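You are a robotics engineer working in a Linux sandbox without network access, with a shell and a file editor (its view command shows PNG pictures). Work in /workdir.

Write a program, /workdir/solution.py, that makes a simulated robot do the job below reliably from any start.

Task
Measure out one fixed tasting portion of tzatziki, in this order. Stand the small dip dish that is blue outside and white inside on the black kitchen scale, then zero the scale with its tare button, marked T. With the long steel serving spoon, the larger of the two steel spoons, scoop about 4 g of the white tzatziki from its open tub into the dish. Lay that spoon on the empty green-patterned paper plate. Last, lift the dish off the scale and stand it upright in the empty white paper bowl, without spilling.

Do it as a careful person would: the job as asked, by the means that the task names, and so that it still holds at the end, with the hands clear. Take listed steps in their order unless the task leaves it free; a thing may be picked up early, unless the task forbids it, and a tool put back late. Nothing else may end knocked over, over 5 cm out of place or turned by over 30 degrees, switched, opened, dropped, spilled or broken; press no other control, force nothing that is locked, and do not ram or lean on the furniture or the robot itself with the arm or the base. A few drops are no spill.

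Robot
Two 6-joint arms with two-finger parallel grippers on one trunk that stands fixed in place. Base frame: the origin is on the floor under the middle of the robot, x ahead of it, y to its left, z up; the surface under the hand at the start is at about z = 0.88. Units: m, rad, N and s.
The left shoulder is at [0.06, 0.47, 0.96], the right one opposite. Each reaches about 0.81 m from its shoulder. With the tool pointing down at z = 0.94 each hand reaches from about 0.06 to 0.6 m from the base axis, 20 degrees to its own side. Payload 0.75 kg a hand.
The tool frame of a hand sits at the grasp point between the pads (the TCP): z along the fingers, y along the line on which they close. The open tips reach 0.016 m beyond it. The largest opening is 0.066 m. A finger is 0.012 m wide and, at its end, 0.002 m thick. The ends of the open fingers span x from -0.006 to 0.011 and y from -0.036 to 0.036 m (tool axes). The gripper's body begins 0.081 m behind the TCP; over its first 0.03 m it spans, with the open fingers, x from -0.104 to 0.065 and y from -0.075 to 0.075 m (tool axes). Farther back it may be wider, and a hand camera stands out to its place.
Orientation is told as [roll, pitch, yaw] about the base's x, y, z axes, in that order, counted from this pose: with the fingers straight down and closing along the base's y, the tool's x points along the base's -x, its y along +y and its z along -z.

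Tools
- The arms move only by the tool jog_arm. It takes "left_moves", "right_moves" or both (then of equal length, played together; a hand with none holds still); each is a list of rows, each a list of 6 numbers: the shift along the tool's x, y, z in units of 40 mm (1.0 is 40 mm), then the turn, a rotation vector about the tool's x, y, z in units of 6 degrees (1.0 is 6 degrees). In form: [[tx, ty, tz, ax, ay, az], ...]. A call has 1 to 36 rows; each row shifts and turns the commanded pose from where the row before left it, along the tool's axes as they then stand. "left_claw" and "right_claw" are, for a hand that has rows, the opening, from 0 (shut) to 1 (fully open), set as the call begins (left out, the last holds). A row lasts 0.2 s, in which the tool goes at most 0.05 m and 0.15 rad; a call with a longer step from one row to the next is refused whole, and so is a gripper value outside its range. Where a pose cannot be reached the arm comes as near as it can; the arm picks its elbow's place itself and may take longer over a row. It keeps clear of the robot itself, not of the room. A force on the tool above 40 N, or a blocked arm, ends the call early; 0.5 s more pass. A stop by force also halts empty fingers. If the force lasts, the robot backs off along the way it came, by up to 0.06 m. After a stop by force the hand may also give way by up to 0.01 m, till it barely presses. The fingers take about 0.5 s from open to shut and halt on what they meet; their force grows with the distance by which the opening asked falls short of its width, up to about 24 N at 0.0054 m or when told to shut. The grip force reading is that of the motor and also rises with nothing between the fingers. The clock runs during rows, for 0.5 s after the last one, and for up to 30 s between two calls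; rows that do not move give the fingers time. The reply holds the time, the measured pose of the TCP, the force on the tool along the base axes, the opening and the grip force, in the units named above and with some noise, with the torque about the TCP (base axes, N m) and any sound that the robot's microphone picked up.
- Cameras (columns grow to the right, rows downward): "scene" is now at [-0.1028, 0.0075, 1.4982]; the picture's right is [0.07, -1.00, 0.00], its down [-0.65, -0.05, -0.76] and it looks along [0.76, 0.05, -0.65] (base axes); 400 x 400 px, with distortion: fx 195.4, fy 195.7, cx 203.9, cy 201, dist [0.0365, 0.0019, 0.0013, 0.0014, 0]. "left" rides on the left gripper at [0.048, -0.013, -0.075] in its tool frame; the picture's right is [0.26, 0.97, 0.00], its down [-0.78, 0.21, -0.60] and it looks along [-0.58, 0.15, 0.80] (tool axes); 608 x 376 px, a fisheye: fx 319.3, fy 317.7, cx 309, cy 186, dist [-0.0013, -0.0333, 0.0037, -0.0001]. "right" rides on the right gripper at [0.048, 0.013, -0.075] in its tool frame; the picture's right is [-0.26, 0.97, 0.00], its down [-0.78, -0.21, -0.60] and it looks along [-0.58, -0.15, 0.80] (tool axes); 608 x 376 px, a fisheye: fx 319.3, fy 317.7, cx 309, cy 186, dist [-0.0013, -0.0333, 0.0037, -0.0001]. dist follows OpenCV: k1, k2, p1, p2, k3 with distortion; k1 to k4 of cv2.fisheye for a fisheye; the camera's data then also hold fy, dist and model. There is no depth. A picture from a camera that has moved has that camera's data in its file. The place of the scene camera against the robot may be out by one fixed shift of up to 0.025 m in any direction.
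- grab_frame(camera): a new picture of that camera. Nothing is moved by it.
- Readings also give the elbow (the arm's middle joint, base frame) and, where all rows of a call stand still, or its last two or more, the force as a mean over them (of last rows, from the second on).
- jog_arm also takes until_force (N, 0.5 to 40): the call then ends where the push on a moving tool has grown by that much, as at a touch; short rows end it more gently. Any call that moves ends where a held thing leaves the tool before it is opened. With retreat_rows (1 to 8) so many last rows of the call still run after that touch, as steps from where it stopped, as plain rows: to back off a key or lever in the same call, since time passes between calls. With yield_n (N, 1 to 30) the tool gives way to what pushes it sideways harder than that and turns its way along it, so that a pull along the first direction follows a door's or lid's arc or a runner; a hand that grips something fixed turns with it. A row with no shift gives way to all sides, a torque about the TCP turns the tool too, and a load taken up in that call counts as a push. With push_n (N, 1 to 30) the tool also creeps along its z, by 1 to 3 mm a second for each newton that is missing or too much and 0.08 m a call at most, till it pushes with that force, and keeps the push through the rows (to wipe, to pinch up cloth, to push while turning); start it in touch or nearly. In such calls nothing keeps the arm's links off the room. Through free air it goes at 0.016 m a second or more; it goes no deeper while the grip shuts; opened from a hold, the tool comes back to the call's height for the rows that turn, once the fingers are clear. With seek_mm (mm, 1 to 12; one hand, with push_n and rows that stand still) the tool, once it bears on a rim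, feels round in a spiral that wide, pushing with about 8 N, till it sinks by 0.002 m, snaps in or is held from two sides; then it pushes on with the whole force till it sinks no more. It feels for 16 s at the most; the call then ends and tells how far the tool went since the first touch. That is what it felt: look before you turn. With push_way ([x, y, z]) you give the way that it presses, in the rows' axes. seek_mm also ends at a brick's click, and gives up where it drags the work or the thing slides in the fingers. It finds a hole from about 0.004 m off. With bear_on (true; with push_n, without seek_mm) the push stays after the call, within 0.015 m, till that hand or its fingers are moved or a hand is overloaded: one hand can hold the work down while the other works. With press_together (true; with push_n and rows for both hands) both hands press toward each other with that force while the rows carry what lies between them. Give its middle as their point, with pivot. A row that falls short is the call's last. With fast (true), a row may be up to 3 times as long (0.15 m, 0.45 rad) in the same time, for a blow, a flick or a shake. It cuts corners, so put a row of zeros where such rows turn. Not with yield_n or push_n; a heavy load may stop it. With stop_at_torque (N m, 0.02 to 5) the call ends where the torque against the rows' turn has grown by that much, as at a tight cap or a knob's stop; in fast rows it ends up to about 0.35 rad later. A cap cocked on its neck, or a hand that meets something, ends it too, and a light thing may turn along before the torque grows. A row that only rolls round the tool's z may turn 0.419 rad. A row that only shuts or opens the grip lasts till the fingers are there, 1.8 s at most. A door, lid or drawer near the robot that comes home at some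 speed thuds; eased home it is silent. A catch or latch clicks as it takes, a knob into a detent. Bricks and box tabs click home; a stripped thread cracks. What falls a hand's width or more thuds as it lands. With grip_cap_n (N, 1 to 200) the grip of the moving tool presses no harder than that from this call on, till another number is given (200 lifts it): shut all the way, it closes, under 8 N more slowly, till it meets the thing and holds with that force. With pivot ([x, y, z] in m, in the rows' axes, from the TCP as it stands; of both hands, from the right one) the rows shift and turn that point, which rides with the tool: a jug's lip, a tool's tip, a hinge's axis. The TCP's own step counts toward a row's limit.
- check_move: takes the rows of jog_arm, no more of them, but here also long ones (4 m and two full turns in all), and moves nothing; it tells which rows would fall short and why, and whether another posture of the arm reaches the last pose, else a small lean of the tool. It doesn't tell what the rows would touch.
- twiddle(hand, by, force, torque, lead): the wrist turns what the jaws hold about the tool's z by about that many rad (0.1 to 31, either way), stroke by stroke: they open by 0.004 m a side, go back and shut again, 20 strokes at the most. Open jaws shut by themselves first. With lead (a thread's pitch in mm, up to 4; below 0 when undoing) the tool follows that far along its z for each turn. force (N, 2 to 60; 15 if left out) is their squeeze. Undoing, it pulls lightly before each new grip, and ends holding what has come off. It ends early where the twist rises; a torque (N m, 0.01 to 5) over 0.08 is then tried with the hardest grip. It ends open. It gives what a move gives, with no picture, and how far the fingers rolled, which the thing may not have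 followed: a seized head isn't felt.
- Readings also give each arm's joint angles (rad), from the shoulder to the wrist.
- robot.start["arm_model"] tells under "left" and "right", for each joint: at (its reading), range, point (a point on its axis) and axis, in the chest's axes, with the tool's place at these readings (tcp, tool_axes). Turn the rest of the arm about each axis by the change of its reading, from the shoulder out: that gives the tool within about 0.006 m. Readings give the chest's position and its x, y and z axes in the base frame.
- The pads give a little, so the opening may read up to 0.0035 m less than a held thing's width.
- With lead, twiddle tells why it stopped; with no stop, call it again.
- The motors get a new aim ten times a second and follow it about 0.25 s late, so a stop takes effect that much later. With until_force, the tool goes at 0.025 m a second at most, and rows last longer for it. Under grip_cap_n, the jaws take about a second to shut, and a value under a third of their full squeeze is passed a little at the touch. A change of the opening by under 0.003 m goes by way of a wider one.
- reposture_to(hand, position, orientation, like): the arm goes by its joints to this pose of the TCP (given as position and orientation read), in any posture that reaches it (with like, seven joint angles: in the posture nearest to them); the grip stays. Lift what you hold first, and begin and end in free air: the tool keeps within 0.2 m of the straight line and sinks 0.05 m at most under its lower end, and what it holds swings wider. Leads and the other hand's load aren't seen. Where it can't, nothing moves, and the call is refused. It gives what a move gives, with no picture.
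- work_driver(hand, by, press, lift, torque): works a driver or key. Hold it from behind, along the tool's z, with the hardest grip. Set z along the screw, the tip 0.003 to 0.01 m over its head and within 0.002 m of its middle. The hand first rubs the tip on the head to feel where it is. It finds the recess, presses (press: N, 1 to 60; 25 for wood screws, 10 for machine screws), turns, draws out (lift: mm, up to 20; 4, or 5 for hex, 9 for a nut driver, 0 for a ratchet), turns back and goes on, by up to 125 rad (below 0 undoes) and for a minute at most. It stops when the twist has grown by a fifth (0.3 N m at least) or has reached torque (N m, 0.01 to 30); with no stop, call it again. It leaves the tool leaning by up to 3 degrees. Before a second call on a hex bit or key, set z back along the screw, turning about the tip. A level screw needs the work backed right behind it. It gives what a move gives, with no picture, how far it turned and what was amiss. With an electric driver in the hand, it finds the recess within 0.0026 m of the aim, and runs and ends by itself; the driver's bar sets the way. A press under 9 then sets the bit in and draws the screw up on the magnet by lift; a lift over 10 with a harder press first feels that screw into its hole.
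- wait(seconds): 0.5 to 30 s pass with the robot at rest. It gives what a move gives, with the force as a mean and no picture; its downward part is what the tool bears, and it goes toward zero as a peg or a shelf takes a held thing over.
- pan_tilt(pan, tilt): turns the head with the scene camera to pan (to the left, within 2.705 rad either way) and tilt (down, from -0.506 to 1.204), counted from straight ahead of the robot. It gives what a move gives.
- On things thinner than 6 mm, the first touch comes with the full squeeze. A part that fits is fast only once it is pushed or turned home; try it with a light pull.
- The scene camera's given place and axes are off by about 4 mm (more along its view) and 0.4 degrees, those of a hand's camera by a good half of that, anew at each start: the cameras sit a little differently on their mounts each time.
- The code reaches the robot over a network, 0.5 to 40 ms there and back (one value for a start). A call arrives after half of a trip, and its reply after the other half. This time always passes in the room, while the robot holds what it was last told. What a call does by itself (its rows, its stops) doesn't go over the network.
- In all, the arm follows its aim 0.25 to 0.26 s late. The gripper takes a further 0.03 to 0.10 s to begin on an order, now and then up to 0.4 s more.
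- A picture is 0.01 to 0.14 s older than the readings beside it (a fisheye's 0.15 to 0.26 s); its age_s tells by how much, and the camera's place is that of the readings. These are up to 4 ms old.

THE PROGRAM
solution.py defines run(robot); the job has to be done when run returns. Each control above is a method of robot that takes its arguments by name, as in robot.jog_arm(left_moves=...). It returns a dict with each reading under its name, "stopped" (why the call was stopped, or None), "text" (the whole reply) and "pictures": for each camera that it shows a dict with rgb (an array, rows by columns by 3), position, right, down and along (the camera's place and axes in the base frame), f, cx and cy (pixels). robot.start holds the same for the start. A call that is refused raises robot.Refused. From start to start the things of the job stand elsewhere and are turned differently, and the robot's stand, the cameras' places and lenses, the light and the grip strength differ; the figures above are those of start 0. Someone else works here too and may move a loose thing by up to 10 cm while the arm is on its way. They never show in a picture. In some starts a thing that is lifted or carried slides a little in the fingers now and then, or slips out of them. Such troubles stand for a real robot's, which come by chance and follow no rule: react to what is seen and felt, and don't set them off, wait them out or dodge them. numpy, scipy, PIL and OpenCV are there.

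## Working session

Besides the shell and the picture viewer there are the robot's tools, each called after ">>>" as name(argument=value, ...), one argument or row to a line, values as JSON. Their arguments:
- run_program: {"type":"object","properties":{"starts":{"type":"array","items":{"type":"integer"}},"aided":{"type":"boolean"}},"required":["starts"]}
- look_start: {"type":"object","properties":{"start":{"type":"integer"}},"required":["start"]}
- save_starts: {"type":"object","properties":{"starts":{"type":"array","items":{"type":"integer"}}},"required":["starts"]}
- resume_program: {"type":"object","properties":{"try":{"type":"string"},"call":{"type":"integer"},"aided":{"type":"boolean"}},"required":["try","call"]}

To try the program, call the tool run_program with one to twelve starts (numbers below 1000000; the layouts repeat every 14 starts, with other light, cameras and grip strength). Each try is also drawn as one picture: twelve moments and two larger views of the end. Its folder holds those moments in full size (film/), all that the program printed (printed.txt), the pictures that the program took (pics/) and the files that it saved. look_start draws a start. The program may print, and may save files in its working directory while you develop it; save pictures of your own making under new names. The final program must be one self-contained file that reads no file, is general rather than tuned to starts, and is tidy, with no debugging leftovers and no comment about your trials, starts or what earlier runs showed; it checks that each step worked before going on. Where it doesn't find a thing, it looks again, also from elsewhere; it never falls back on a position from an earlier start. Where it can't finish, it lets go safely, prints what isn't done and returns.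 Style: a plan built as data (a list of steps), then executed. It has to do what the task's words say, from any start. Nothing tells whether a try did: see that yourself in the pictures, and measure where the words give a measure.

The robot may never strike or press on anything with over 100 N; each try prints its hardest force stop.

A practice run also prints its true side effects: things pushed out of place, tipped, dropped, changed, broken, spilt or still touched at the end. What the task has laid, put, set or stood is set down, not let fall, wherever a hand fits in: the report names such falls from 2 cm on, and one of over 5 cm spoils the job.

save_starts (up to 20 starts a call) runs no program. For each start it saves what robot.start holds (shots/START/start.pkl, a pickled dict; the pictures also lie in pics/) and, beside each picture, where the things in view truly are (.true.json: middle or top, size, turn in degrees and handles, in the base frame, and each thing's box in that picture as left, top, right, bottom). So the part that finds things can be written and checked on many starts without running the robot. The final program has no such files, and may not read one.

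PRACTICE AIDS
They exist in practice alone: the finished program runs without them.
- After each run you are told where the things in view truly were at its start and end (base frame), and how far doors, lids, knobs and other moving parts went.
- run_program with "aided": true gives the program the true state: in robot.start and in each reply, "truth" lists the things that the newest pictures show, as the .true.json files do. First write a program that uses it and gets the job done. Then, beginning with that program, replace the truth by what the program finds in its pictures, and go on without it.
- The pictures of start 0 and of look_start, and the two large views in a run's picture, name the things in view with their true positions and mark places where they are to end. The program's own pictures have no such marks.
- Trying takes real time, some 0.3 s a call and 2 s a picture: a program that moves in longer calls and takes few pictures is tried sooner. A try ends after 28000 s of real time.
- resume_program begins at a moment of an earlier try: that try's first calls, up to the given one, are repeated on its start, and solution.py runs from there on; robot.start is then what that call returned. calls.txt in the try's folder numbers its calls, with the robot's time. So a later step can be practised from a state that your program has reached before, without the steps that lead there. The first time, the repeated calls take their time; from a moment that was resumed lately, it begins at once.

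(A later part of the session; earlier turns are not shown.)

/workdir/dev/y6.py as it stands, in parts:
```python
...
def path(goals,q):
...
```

View /workdir/view/a.png

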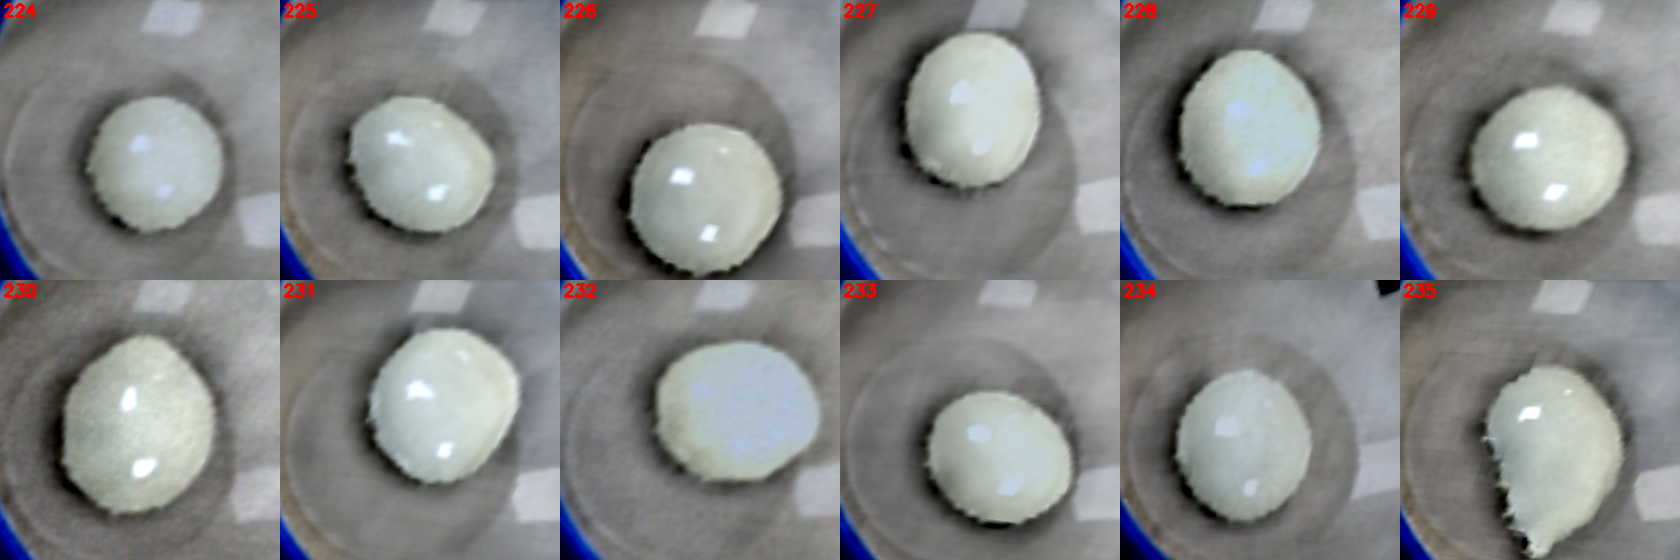

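View /workdir/runs/074_start225/film.png

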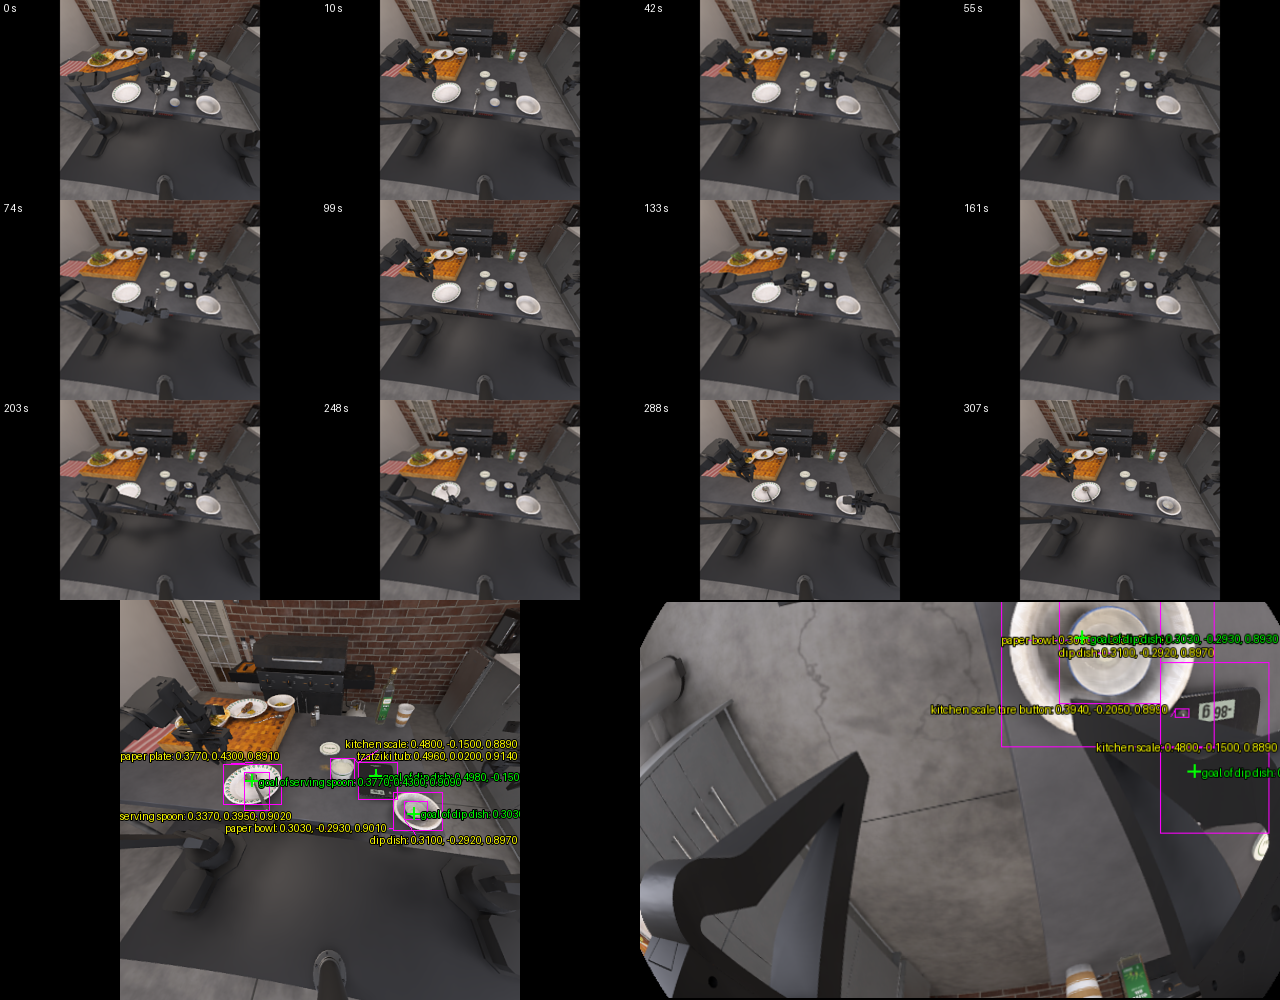

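View /workdir/view/b.png

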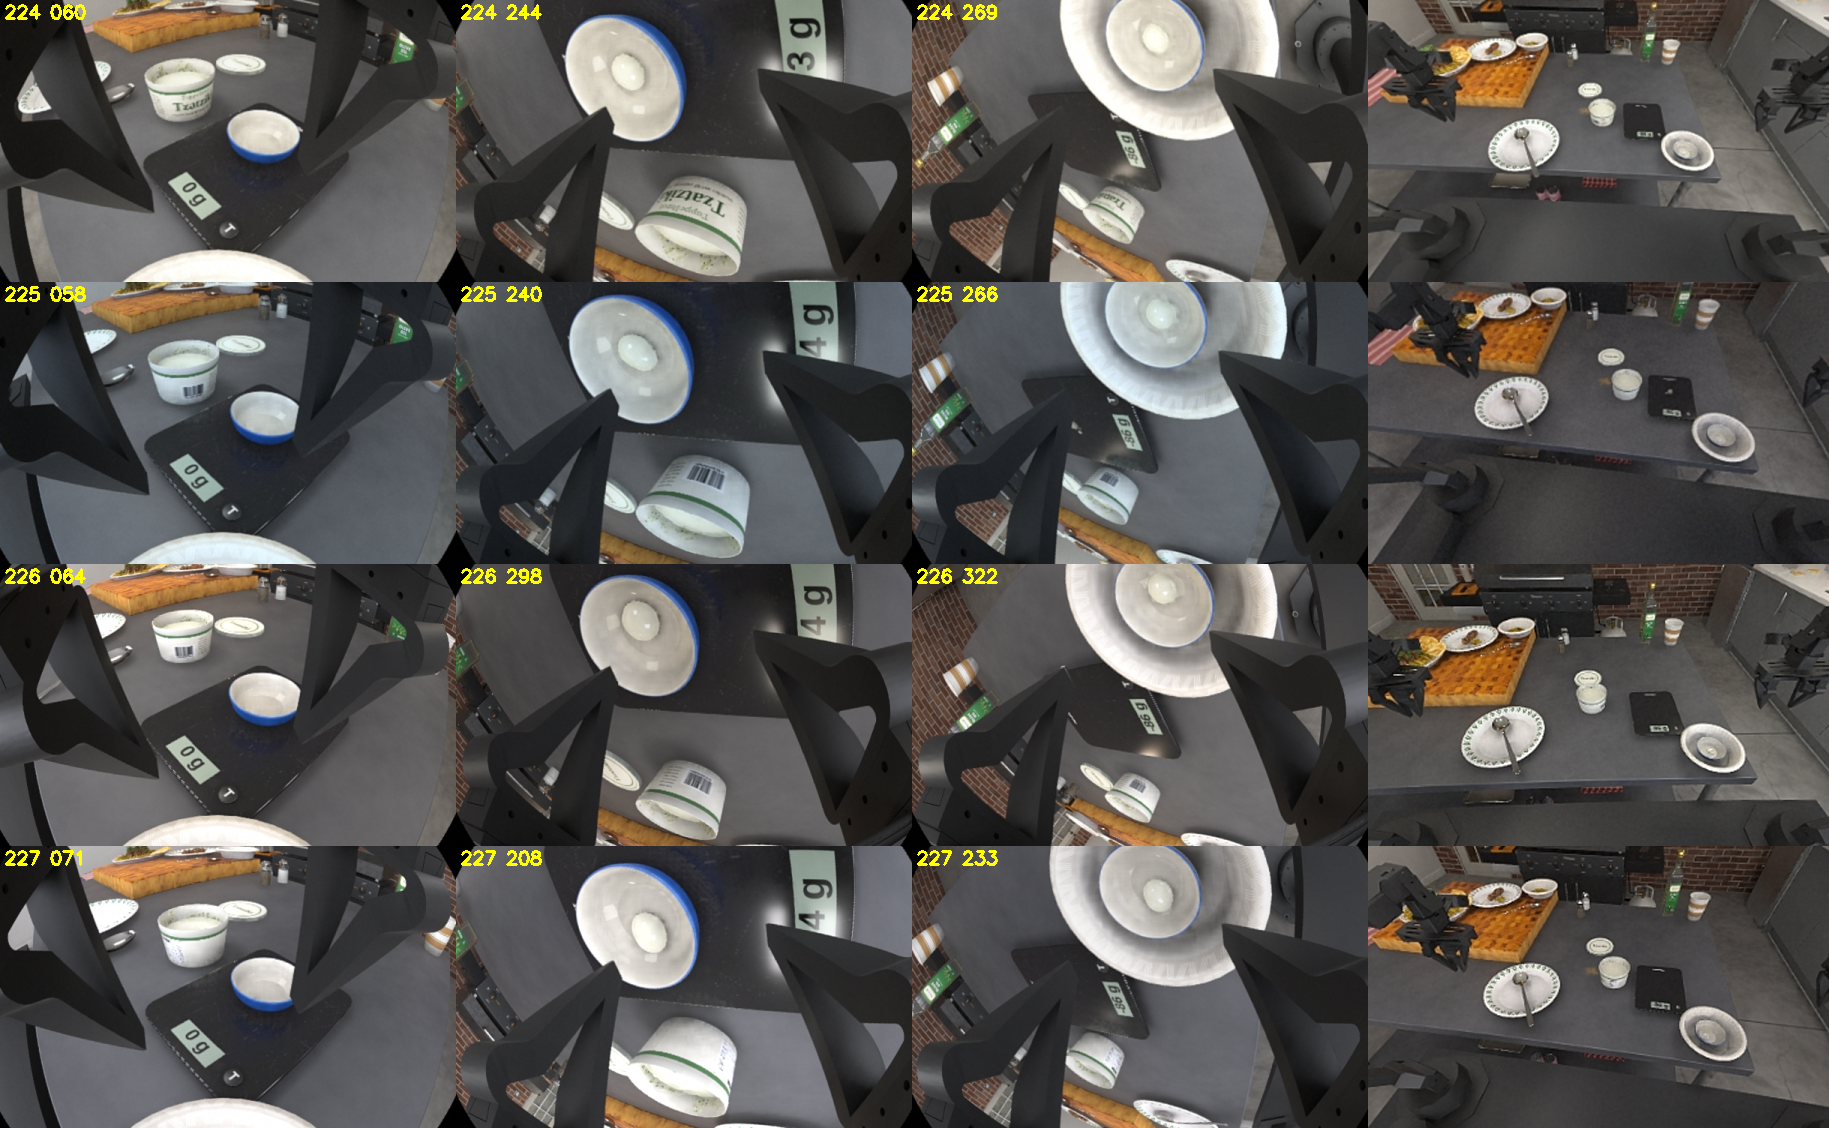

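View /workdir/view/c.png

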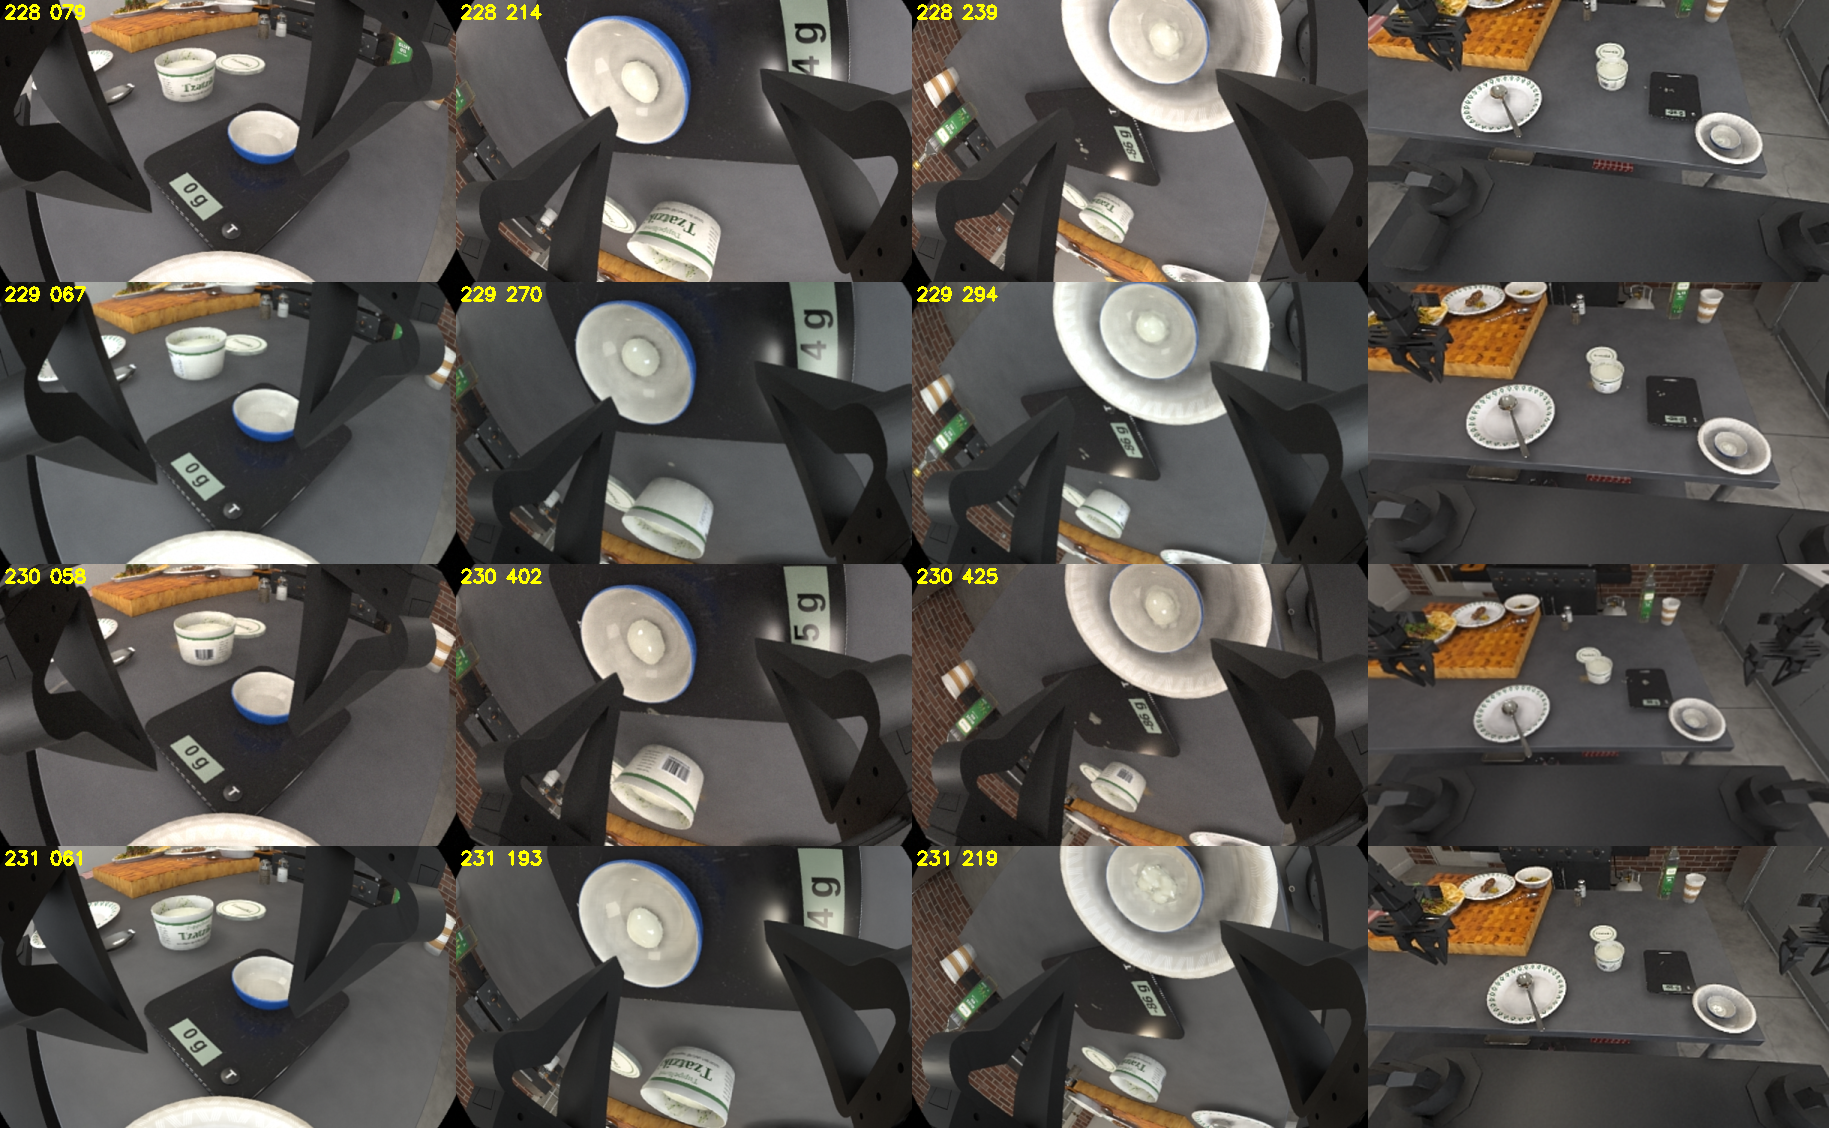

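View /workdir/view/d.png

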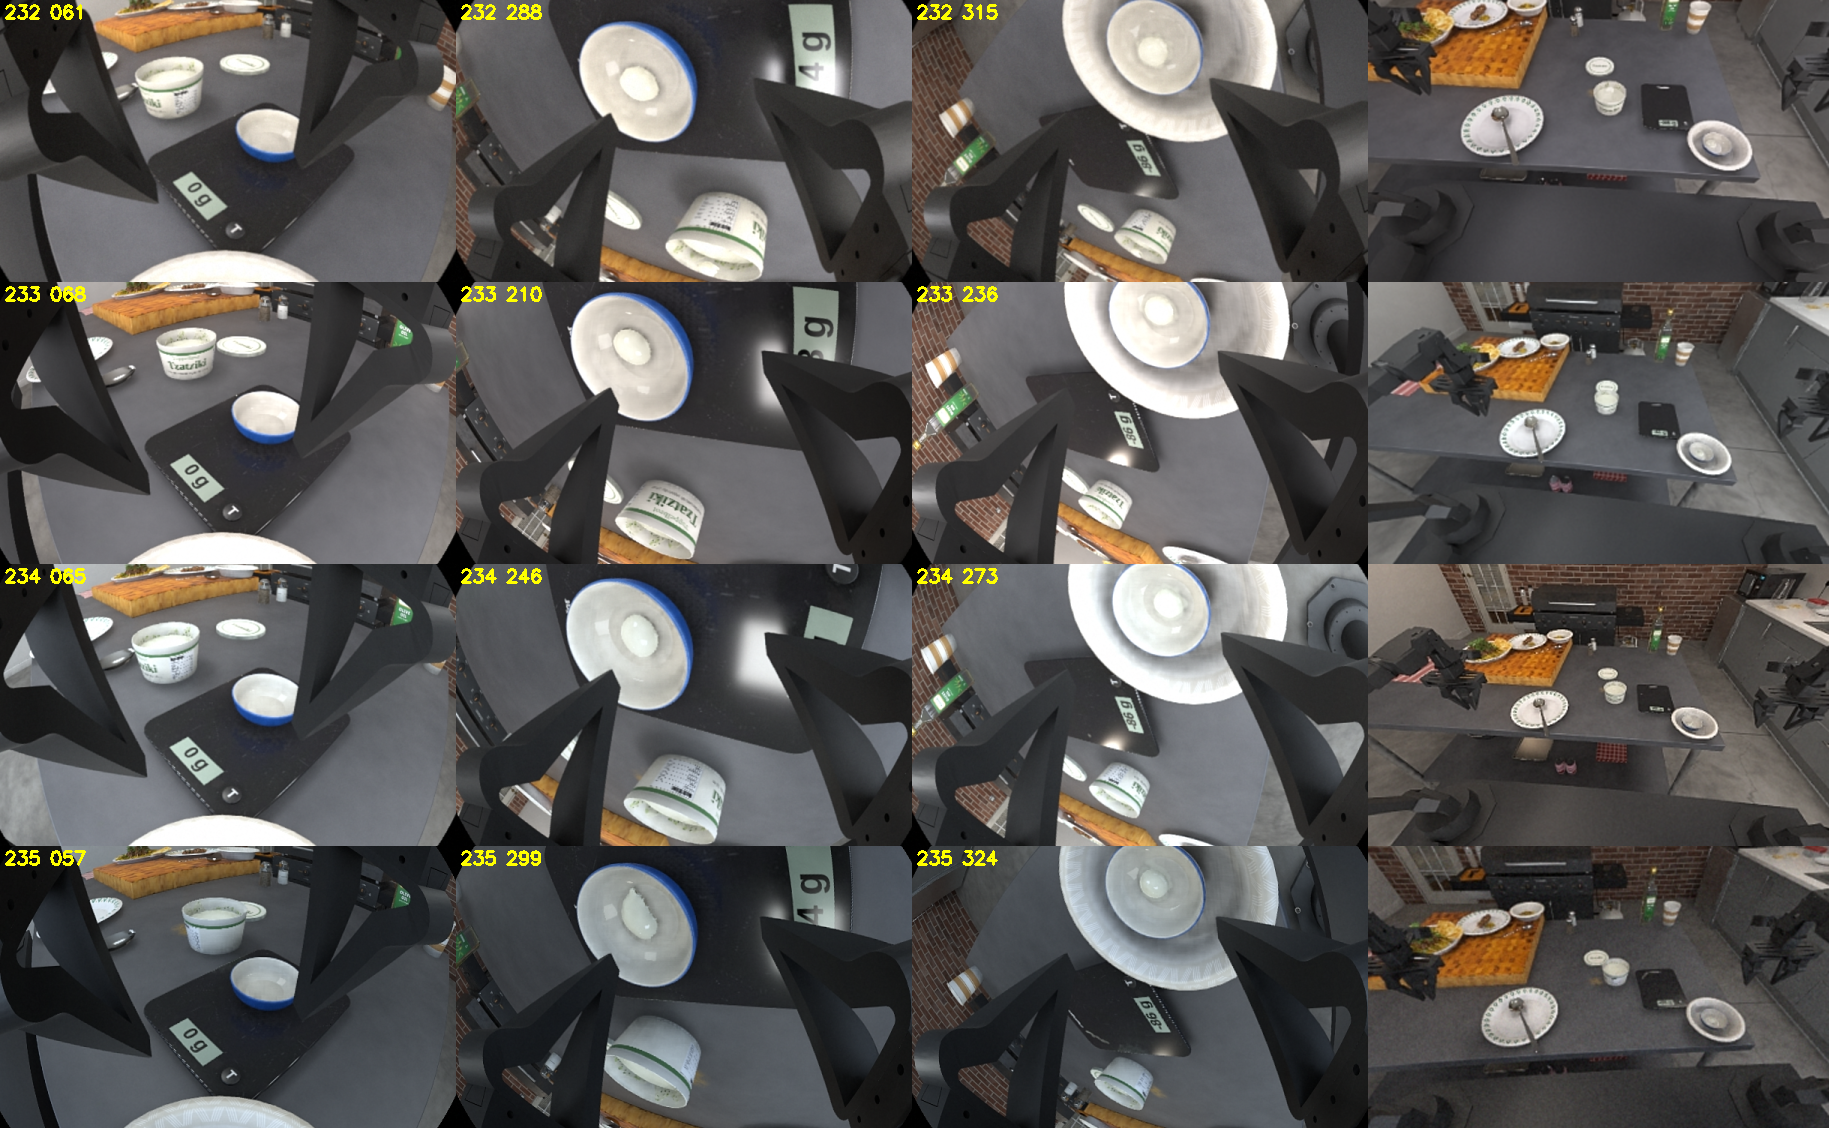

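```bash
cd /workdir; ls runs/074_start225 runs/074_start225/pics | head -60; grep -n "isn't in the fingers" solution.py; grep -n "def take_spoon" -A48 solution.py
```

```text
runs/074_start225:
calls.txt
film
film.png
pics
printed.txt
solution.py

runs/074_start225/pics:
000_left.json
000_left.png
000_right.json
000_right.png
000_scene.json
000_scene.png
004_scene.json
004_scene.png
005_left.json
005_left.png
006_right.json
006_right.png
007_scene.json
007_scene.png
008_scene.json
008_scene.png
011_right.json
011_right.png
014_right.json
014_right.png
016_right.json
016_right.png
024_right.json
024_right.png
028_right.json
028_right.png
029_scene.json
029_scene.png
040_right.json
040_right.png
044_scene.json
044_scene.png
045_scene.json
045_scene.png
047_right.json
047_right.png
049_right.json
049_right.png
058_right.json
058_right.png
059_scene.json
059_scene.png
060_scene.json
060_scene.png
063_left.json
063_left.png
066_left.json
066_left.png
068_left.json
068_left.png
071_left.json
1036:            raise Trouble(f"the {name} isn't in the fingers")
1243:    def take_spoon(self):
1244-        body, world = self.body, self.world
1245-
1246-        def pinch(*how):
1247-            return self.handle_pinch(world.pose("spoon"), *how)
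1248-
1249-        def above():
1250-            return pose(about("y", -10) @ DOWN, world.position("spoon", (-0.05, 0, 0.17)))
1251-
1252-        if world.parent["spoon"]:
1253-            return
1254-        self.locate("spoon")
1255-        for _ in range(3):
1256-            edge = self.table_edge()
1257-            if not self.spoon_overhangs(edge):
1258-                self.shift_spoon(self.room_at(edge))
1259-            body.open_wide("left")
1260-            self.close_in("left", "spoon", [above, lambda: pinch(40, 0.02, 0.14), lambda: pinch(22, 0.045, 0.065)], PAD)
1261-            if self.spoon_overhangs(edge):
1262-                break
1263-            self.rest()
1264-        else:
1265-            raise Trouble("the spoon's handle doesn't stand out over the table's edge")
1266-        body.set_claw("left", 0.7)
1267-        body.move("left", pinch(22, 0.042, 0.017), grip=PAD, speed=0.06, within=0.003)
1268-        if "spoon" not in body.look("left")[1]:
1269-            raise Trouble("the spoon isn't where it was")
1270-        # The robot keeps the hand off its own deck, so the pads may have to meet above the handle and lift it.
1271-        if all(body.approach("left", [pinch(22) @ pose(position=(0, higher, 0))], PAD, 0.04, 0.002) > 0.0035
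1272-               for higher in (0, 0.005, 0.01, 0.014)):
1273-            raise Trouble("the left hand doesn't get to the spoon's handle")
1274-        body.set_claw("left", 0)
1275-        self.check_grip("left", "spoon")
1276-        self.lifted_from["spoon"] = world.pose("spoon")
1277-        handle = carry(inverse(world.pose("left")), world.position("spoon", HANDLE_END))
1278-        body.move("left", pinch(8, 0, 0.05), grip=PAD, speed=0.04)
1279-        self.note_new_hold(pose(FLAT.T @ about("y", SPOON_SAG), handle * [1, 0, 1]) @ pose(position=-HANDLE_END))
1280-
1281-    def assume_hold(self, spoon):
1282-        self.world.hold("spoon", "left", spoon)
1283-        self.world.allow_slide("spoon", spread([1.5, 2, 2.5], [0.002, 0.001, 0.002]))
1284-        self.check_grip("left", "spoon")
1285-
1286-    def note_new_hold(self, spoon):
1287-        self.assume_hold(spoon)
1288-        self.handle_aside = self.find_handle(BEST_HOLD)
1289-        self.look_at_spoon()
1290-
1291-    def set_spoon_down(self, place, dip):
```

```bash
cd /workdir; cat > dev/z9.py <<'E'
import glob,os,cv2,numpy as np
def tile(p,t,flip=False):
    im=cv2.resize(cv2.imread(p),(456,282),interpolation=cv2.INTER_AREA)
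    if flip: im=im[::-1,::-1].copy()
    cv2.putText(im,t+' '+os.path.basename(p)[:-4],(4,18),0,.6,(0,255,255),2); return im
L=[p for p in sorted(glob.glob('runs/074_start225/pics/*_left.png')) if 60<int(os.path.basename(p)[:3])<112]
print([os.path.basename(p) for p in L])
R=[p for p in sorted(glob.glob('runs/074_start234/pics/*_right.png')) if int(os.path.basename(p)[:3])<246][-4:]
T=[tile(p,'225') for p in L[:12]]
while len(T)%4: T.append(np.zeros_like(T[0]))
T+=[tile(p,'234',True) for p in R]
cv2.imwrite('view/e.png',np.vstack([np.hstack(T[i:i+4]) for i in range(0,len(T),4)]))
E
python3 dev/z9.py; sed -n 50,75p runs/074_start225/calls.txt; sed -n 1028,1038p solution.py; cmp solution.py runs/074_start235/solution.py && echo same
```

```text
['063_left.png', '066_left.png', '068_left.png', '071_left.png', '089_left.png', '091_left.png', '093_left.png']
50 64.3 s grab_frame
51 64.4 s grab_frame
52 67.3 s jog_arm
53 68.3 s jog_arm
54 68.3 s grab_frame
55 73.6 s jog_arm
56 73.7 s grab_frame
57 75.2 s jog_arm
58 75.2 s grab_frame
59 76.9 s jog_arm
60 78.6 s jog_arm
61 78.6 s grab_frame
62 80.7 s jog_arm
63 82.3 s jog_arm
64 83.8 s wait
65 85.8 s jog_arm
66 87.5 s jog_arm
67 89.5 s jog_arm
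68 94.8 s jog_arm
69 95.8 s jog_arm
70 99.0 s jog_arm
71 99.0 s grab_frame
72 99.4 s grab_frame
73 101.9 s jog_arm
74 105.1 s jog_arm
75 105.1 s grab_frame
                return
        raise Trouble(f"the {name} doesn't stay in place")

    def grips(self, hand, name):
        return HELD_WIDTH[name][0] < self.world.opening[hand] < HELD_WIDTH[name][1]

    def check_grip(self, hand, name):
        if not self.grips(hand, name):
            raise Trouble(f"the {name} isn't in the fingers")

    # ---- the dish
same
```

View /workdir/view/e.png

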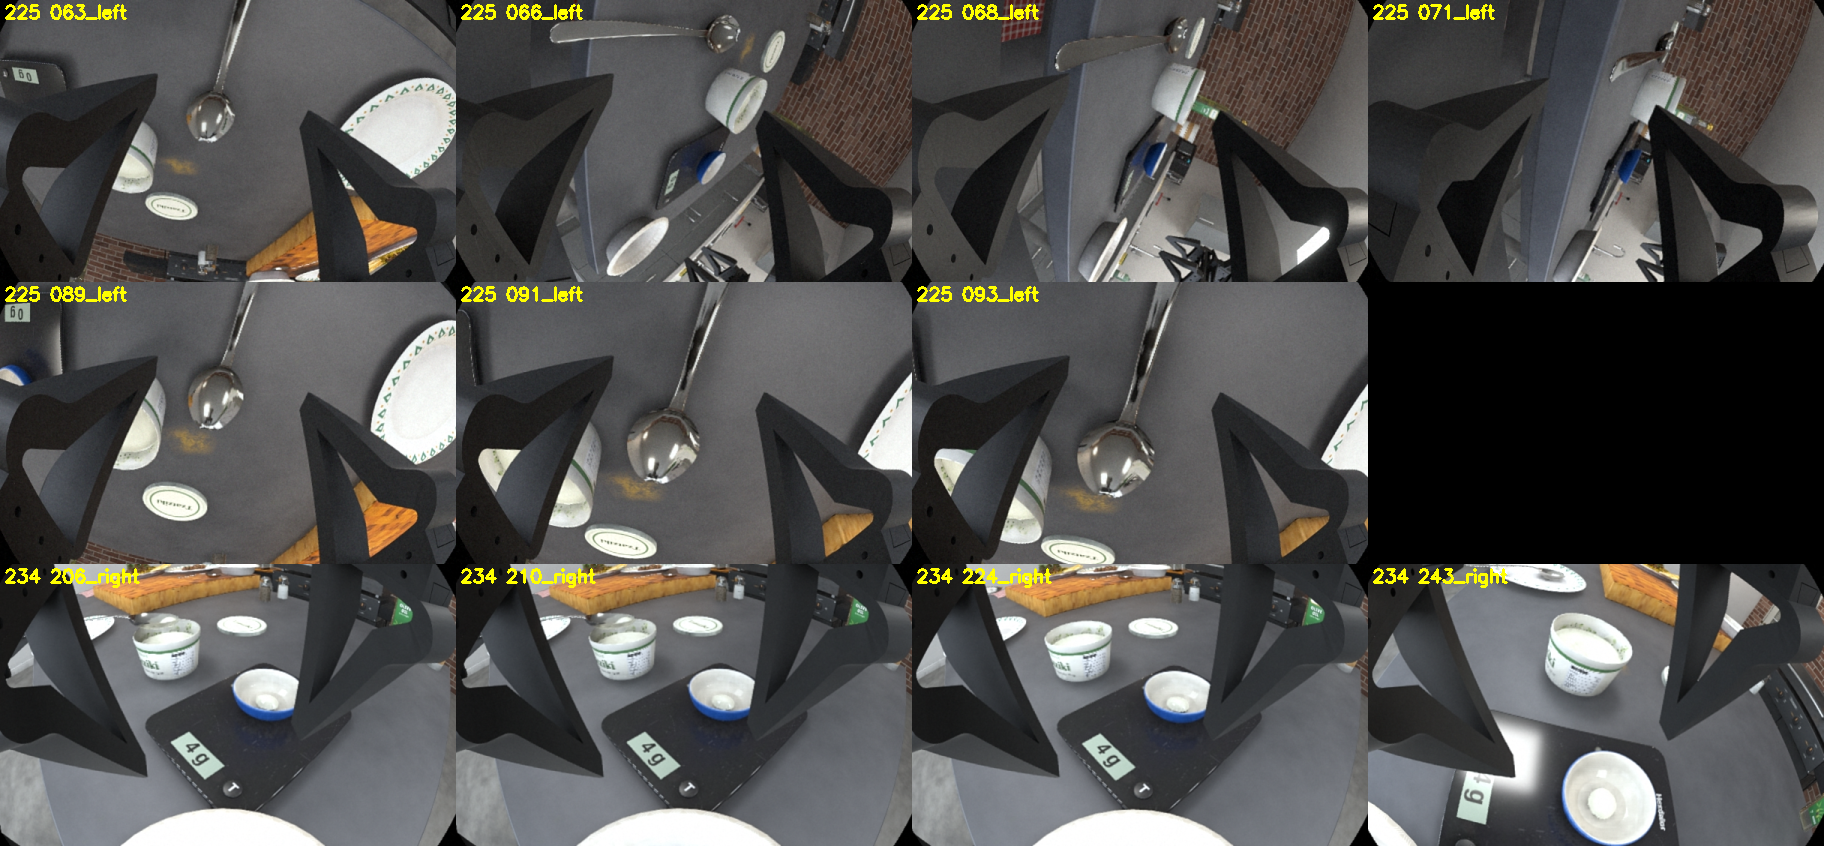

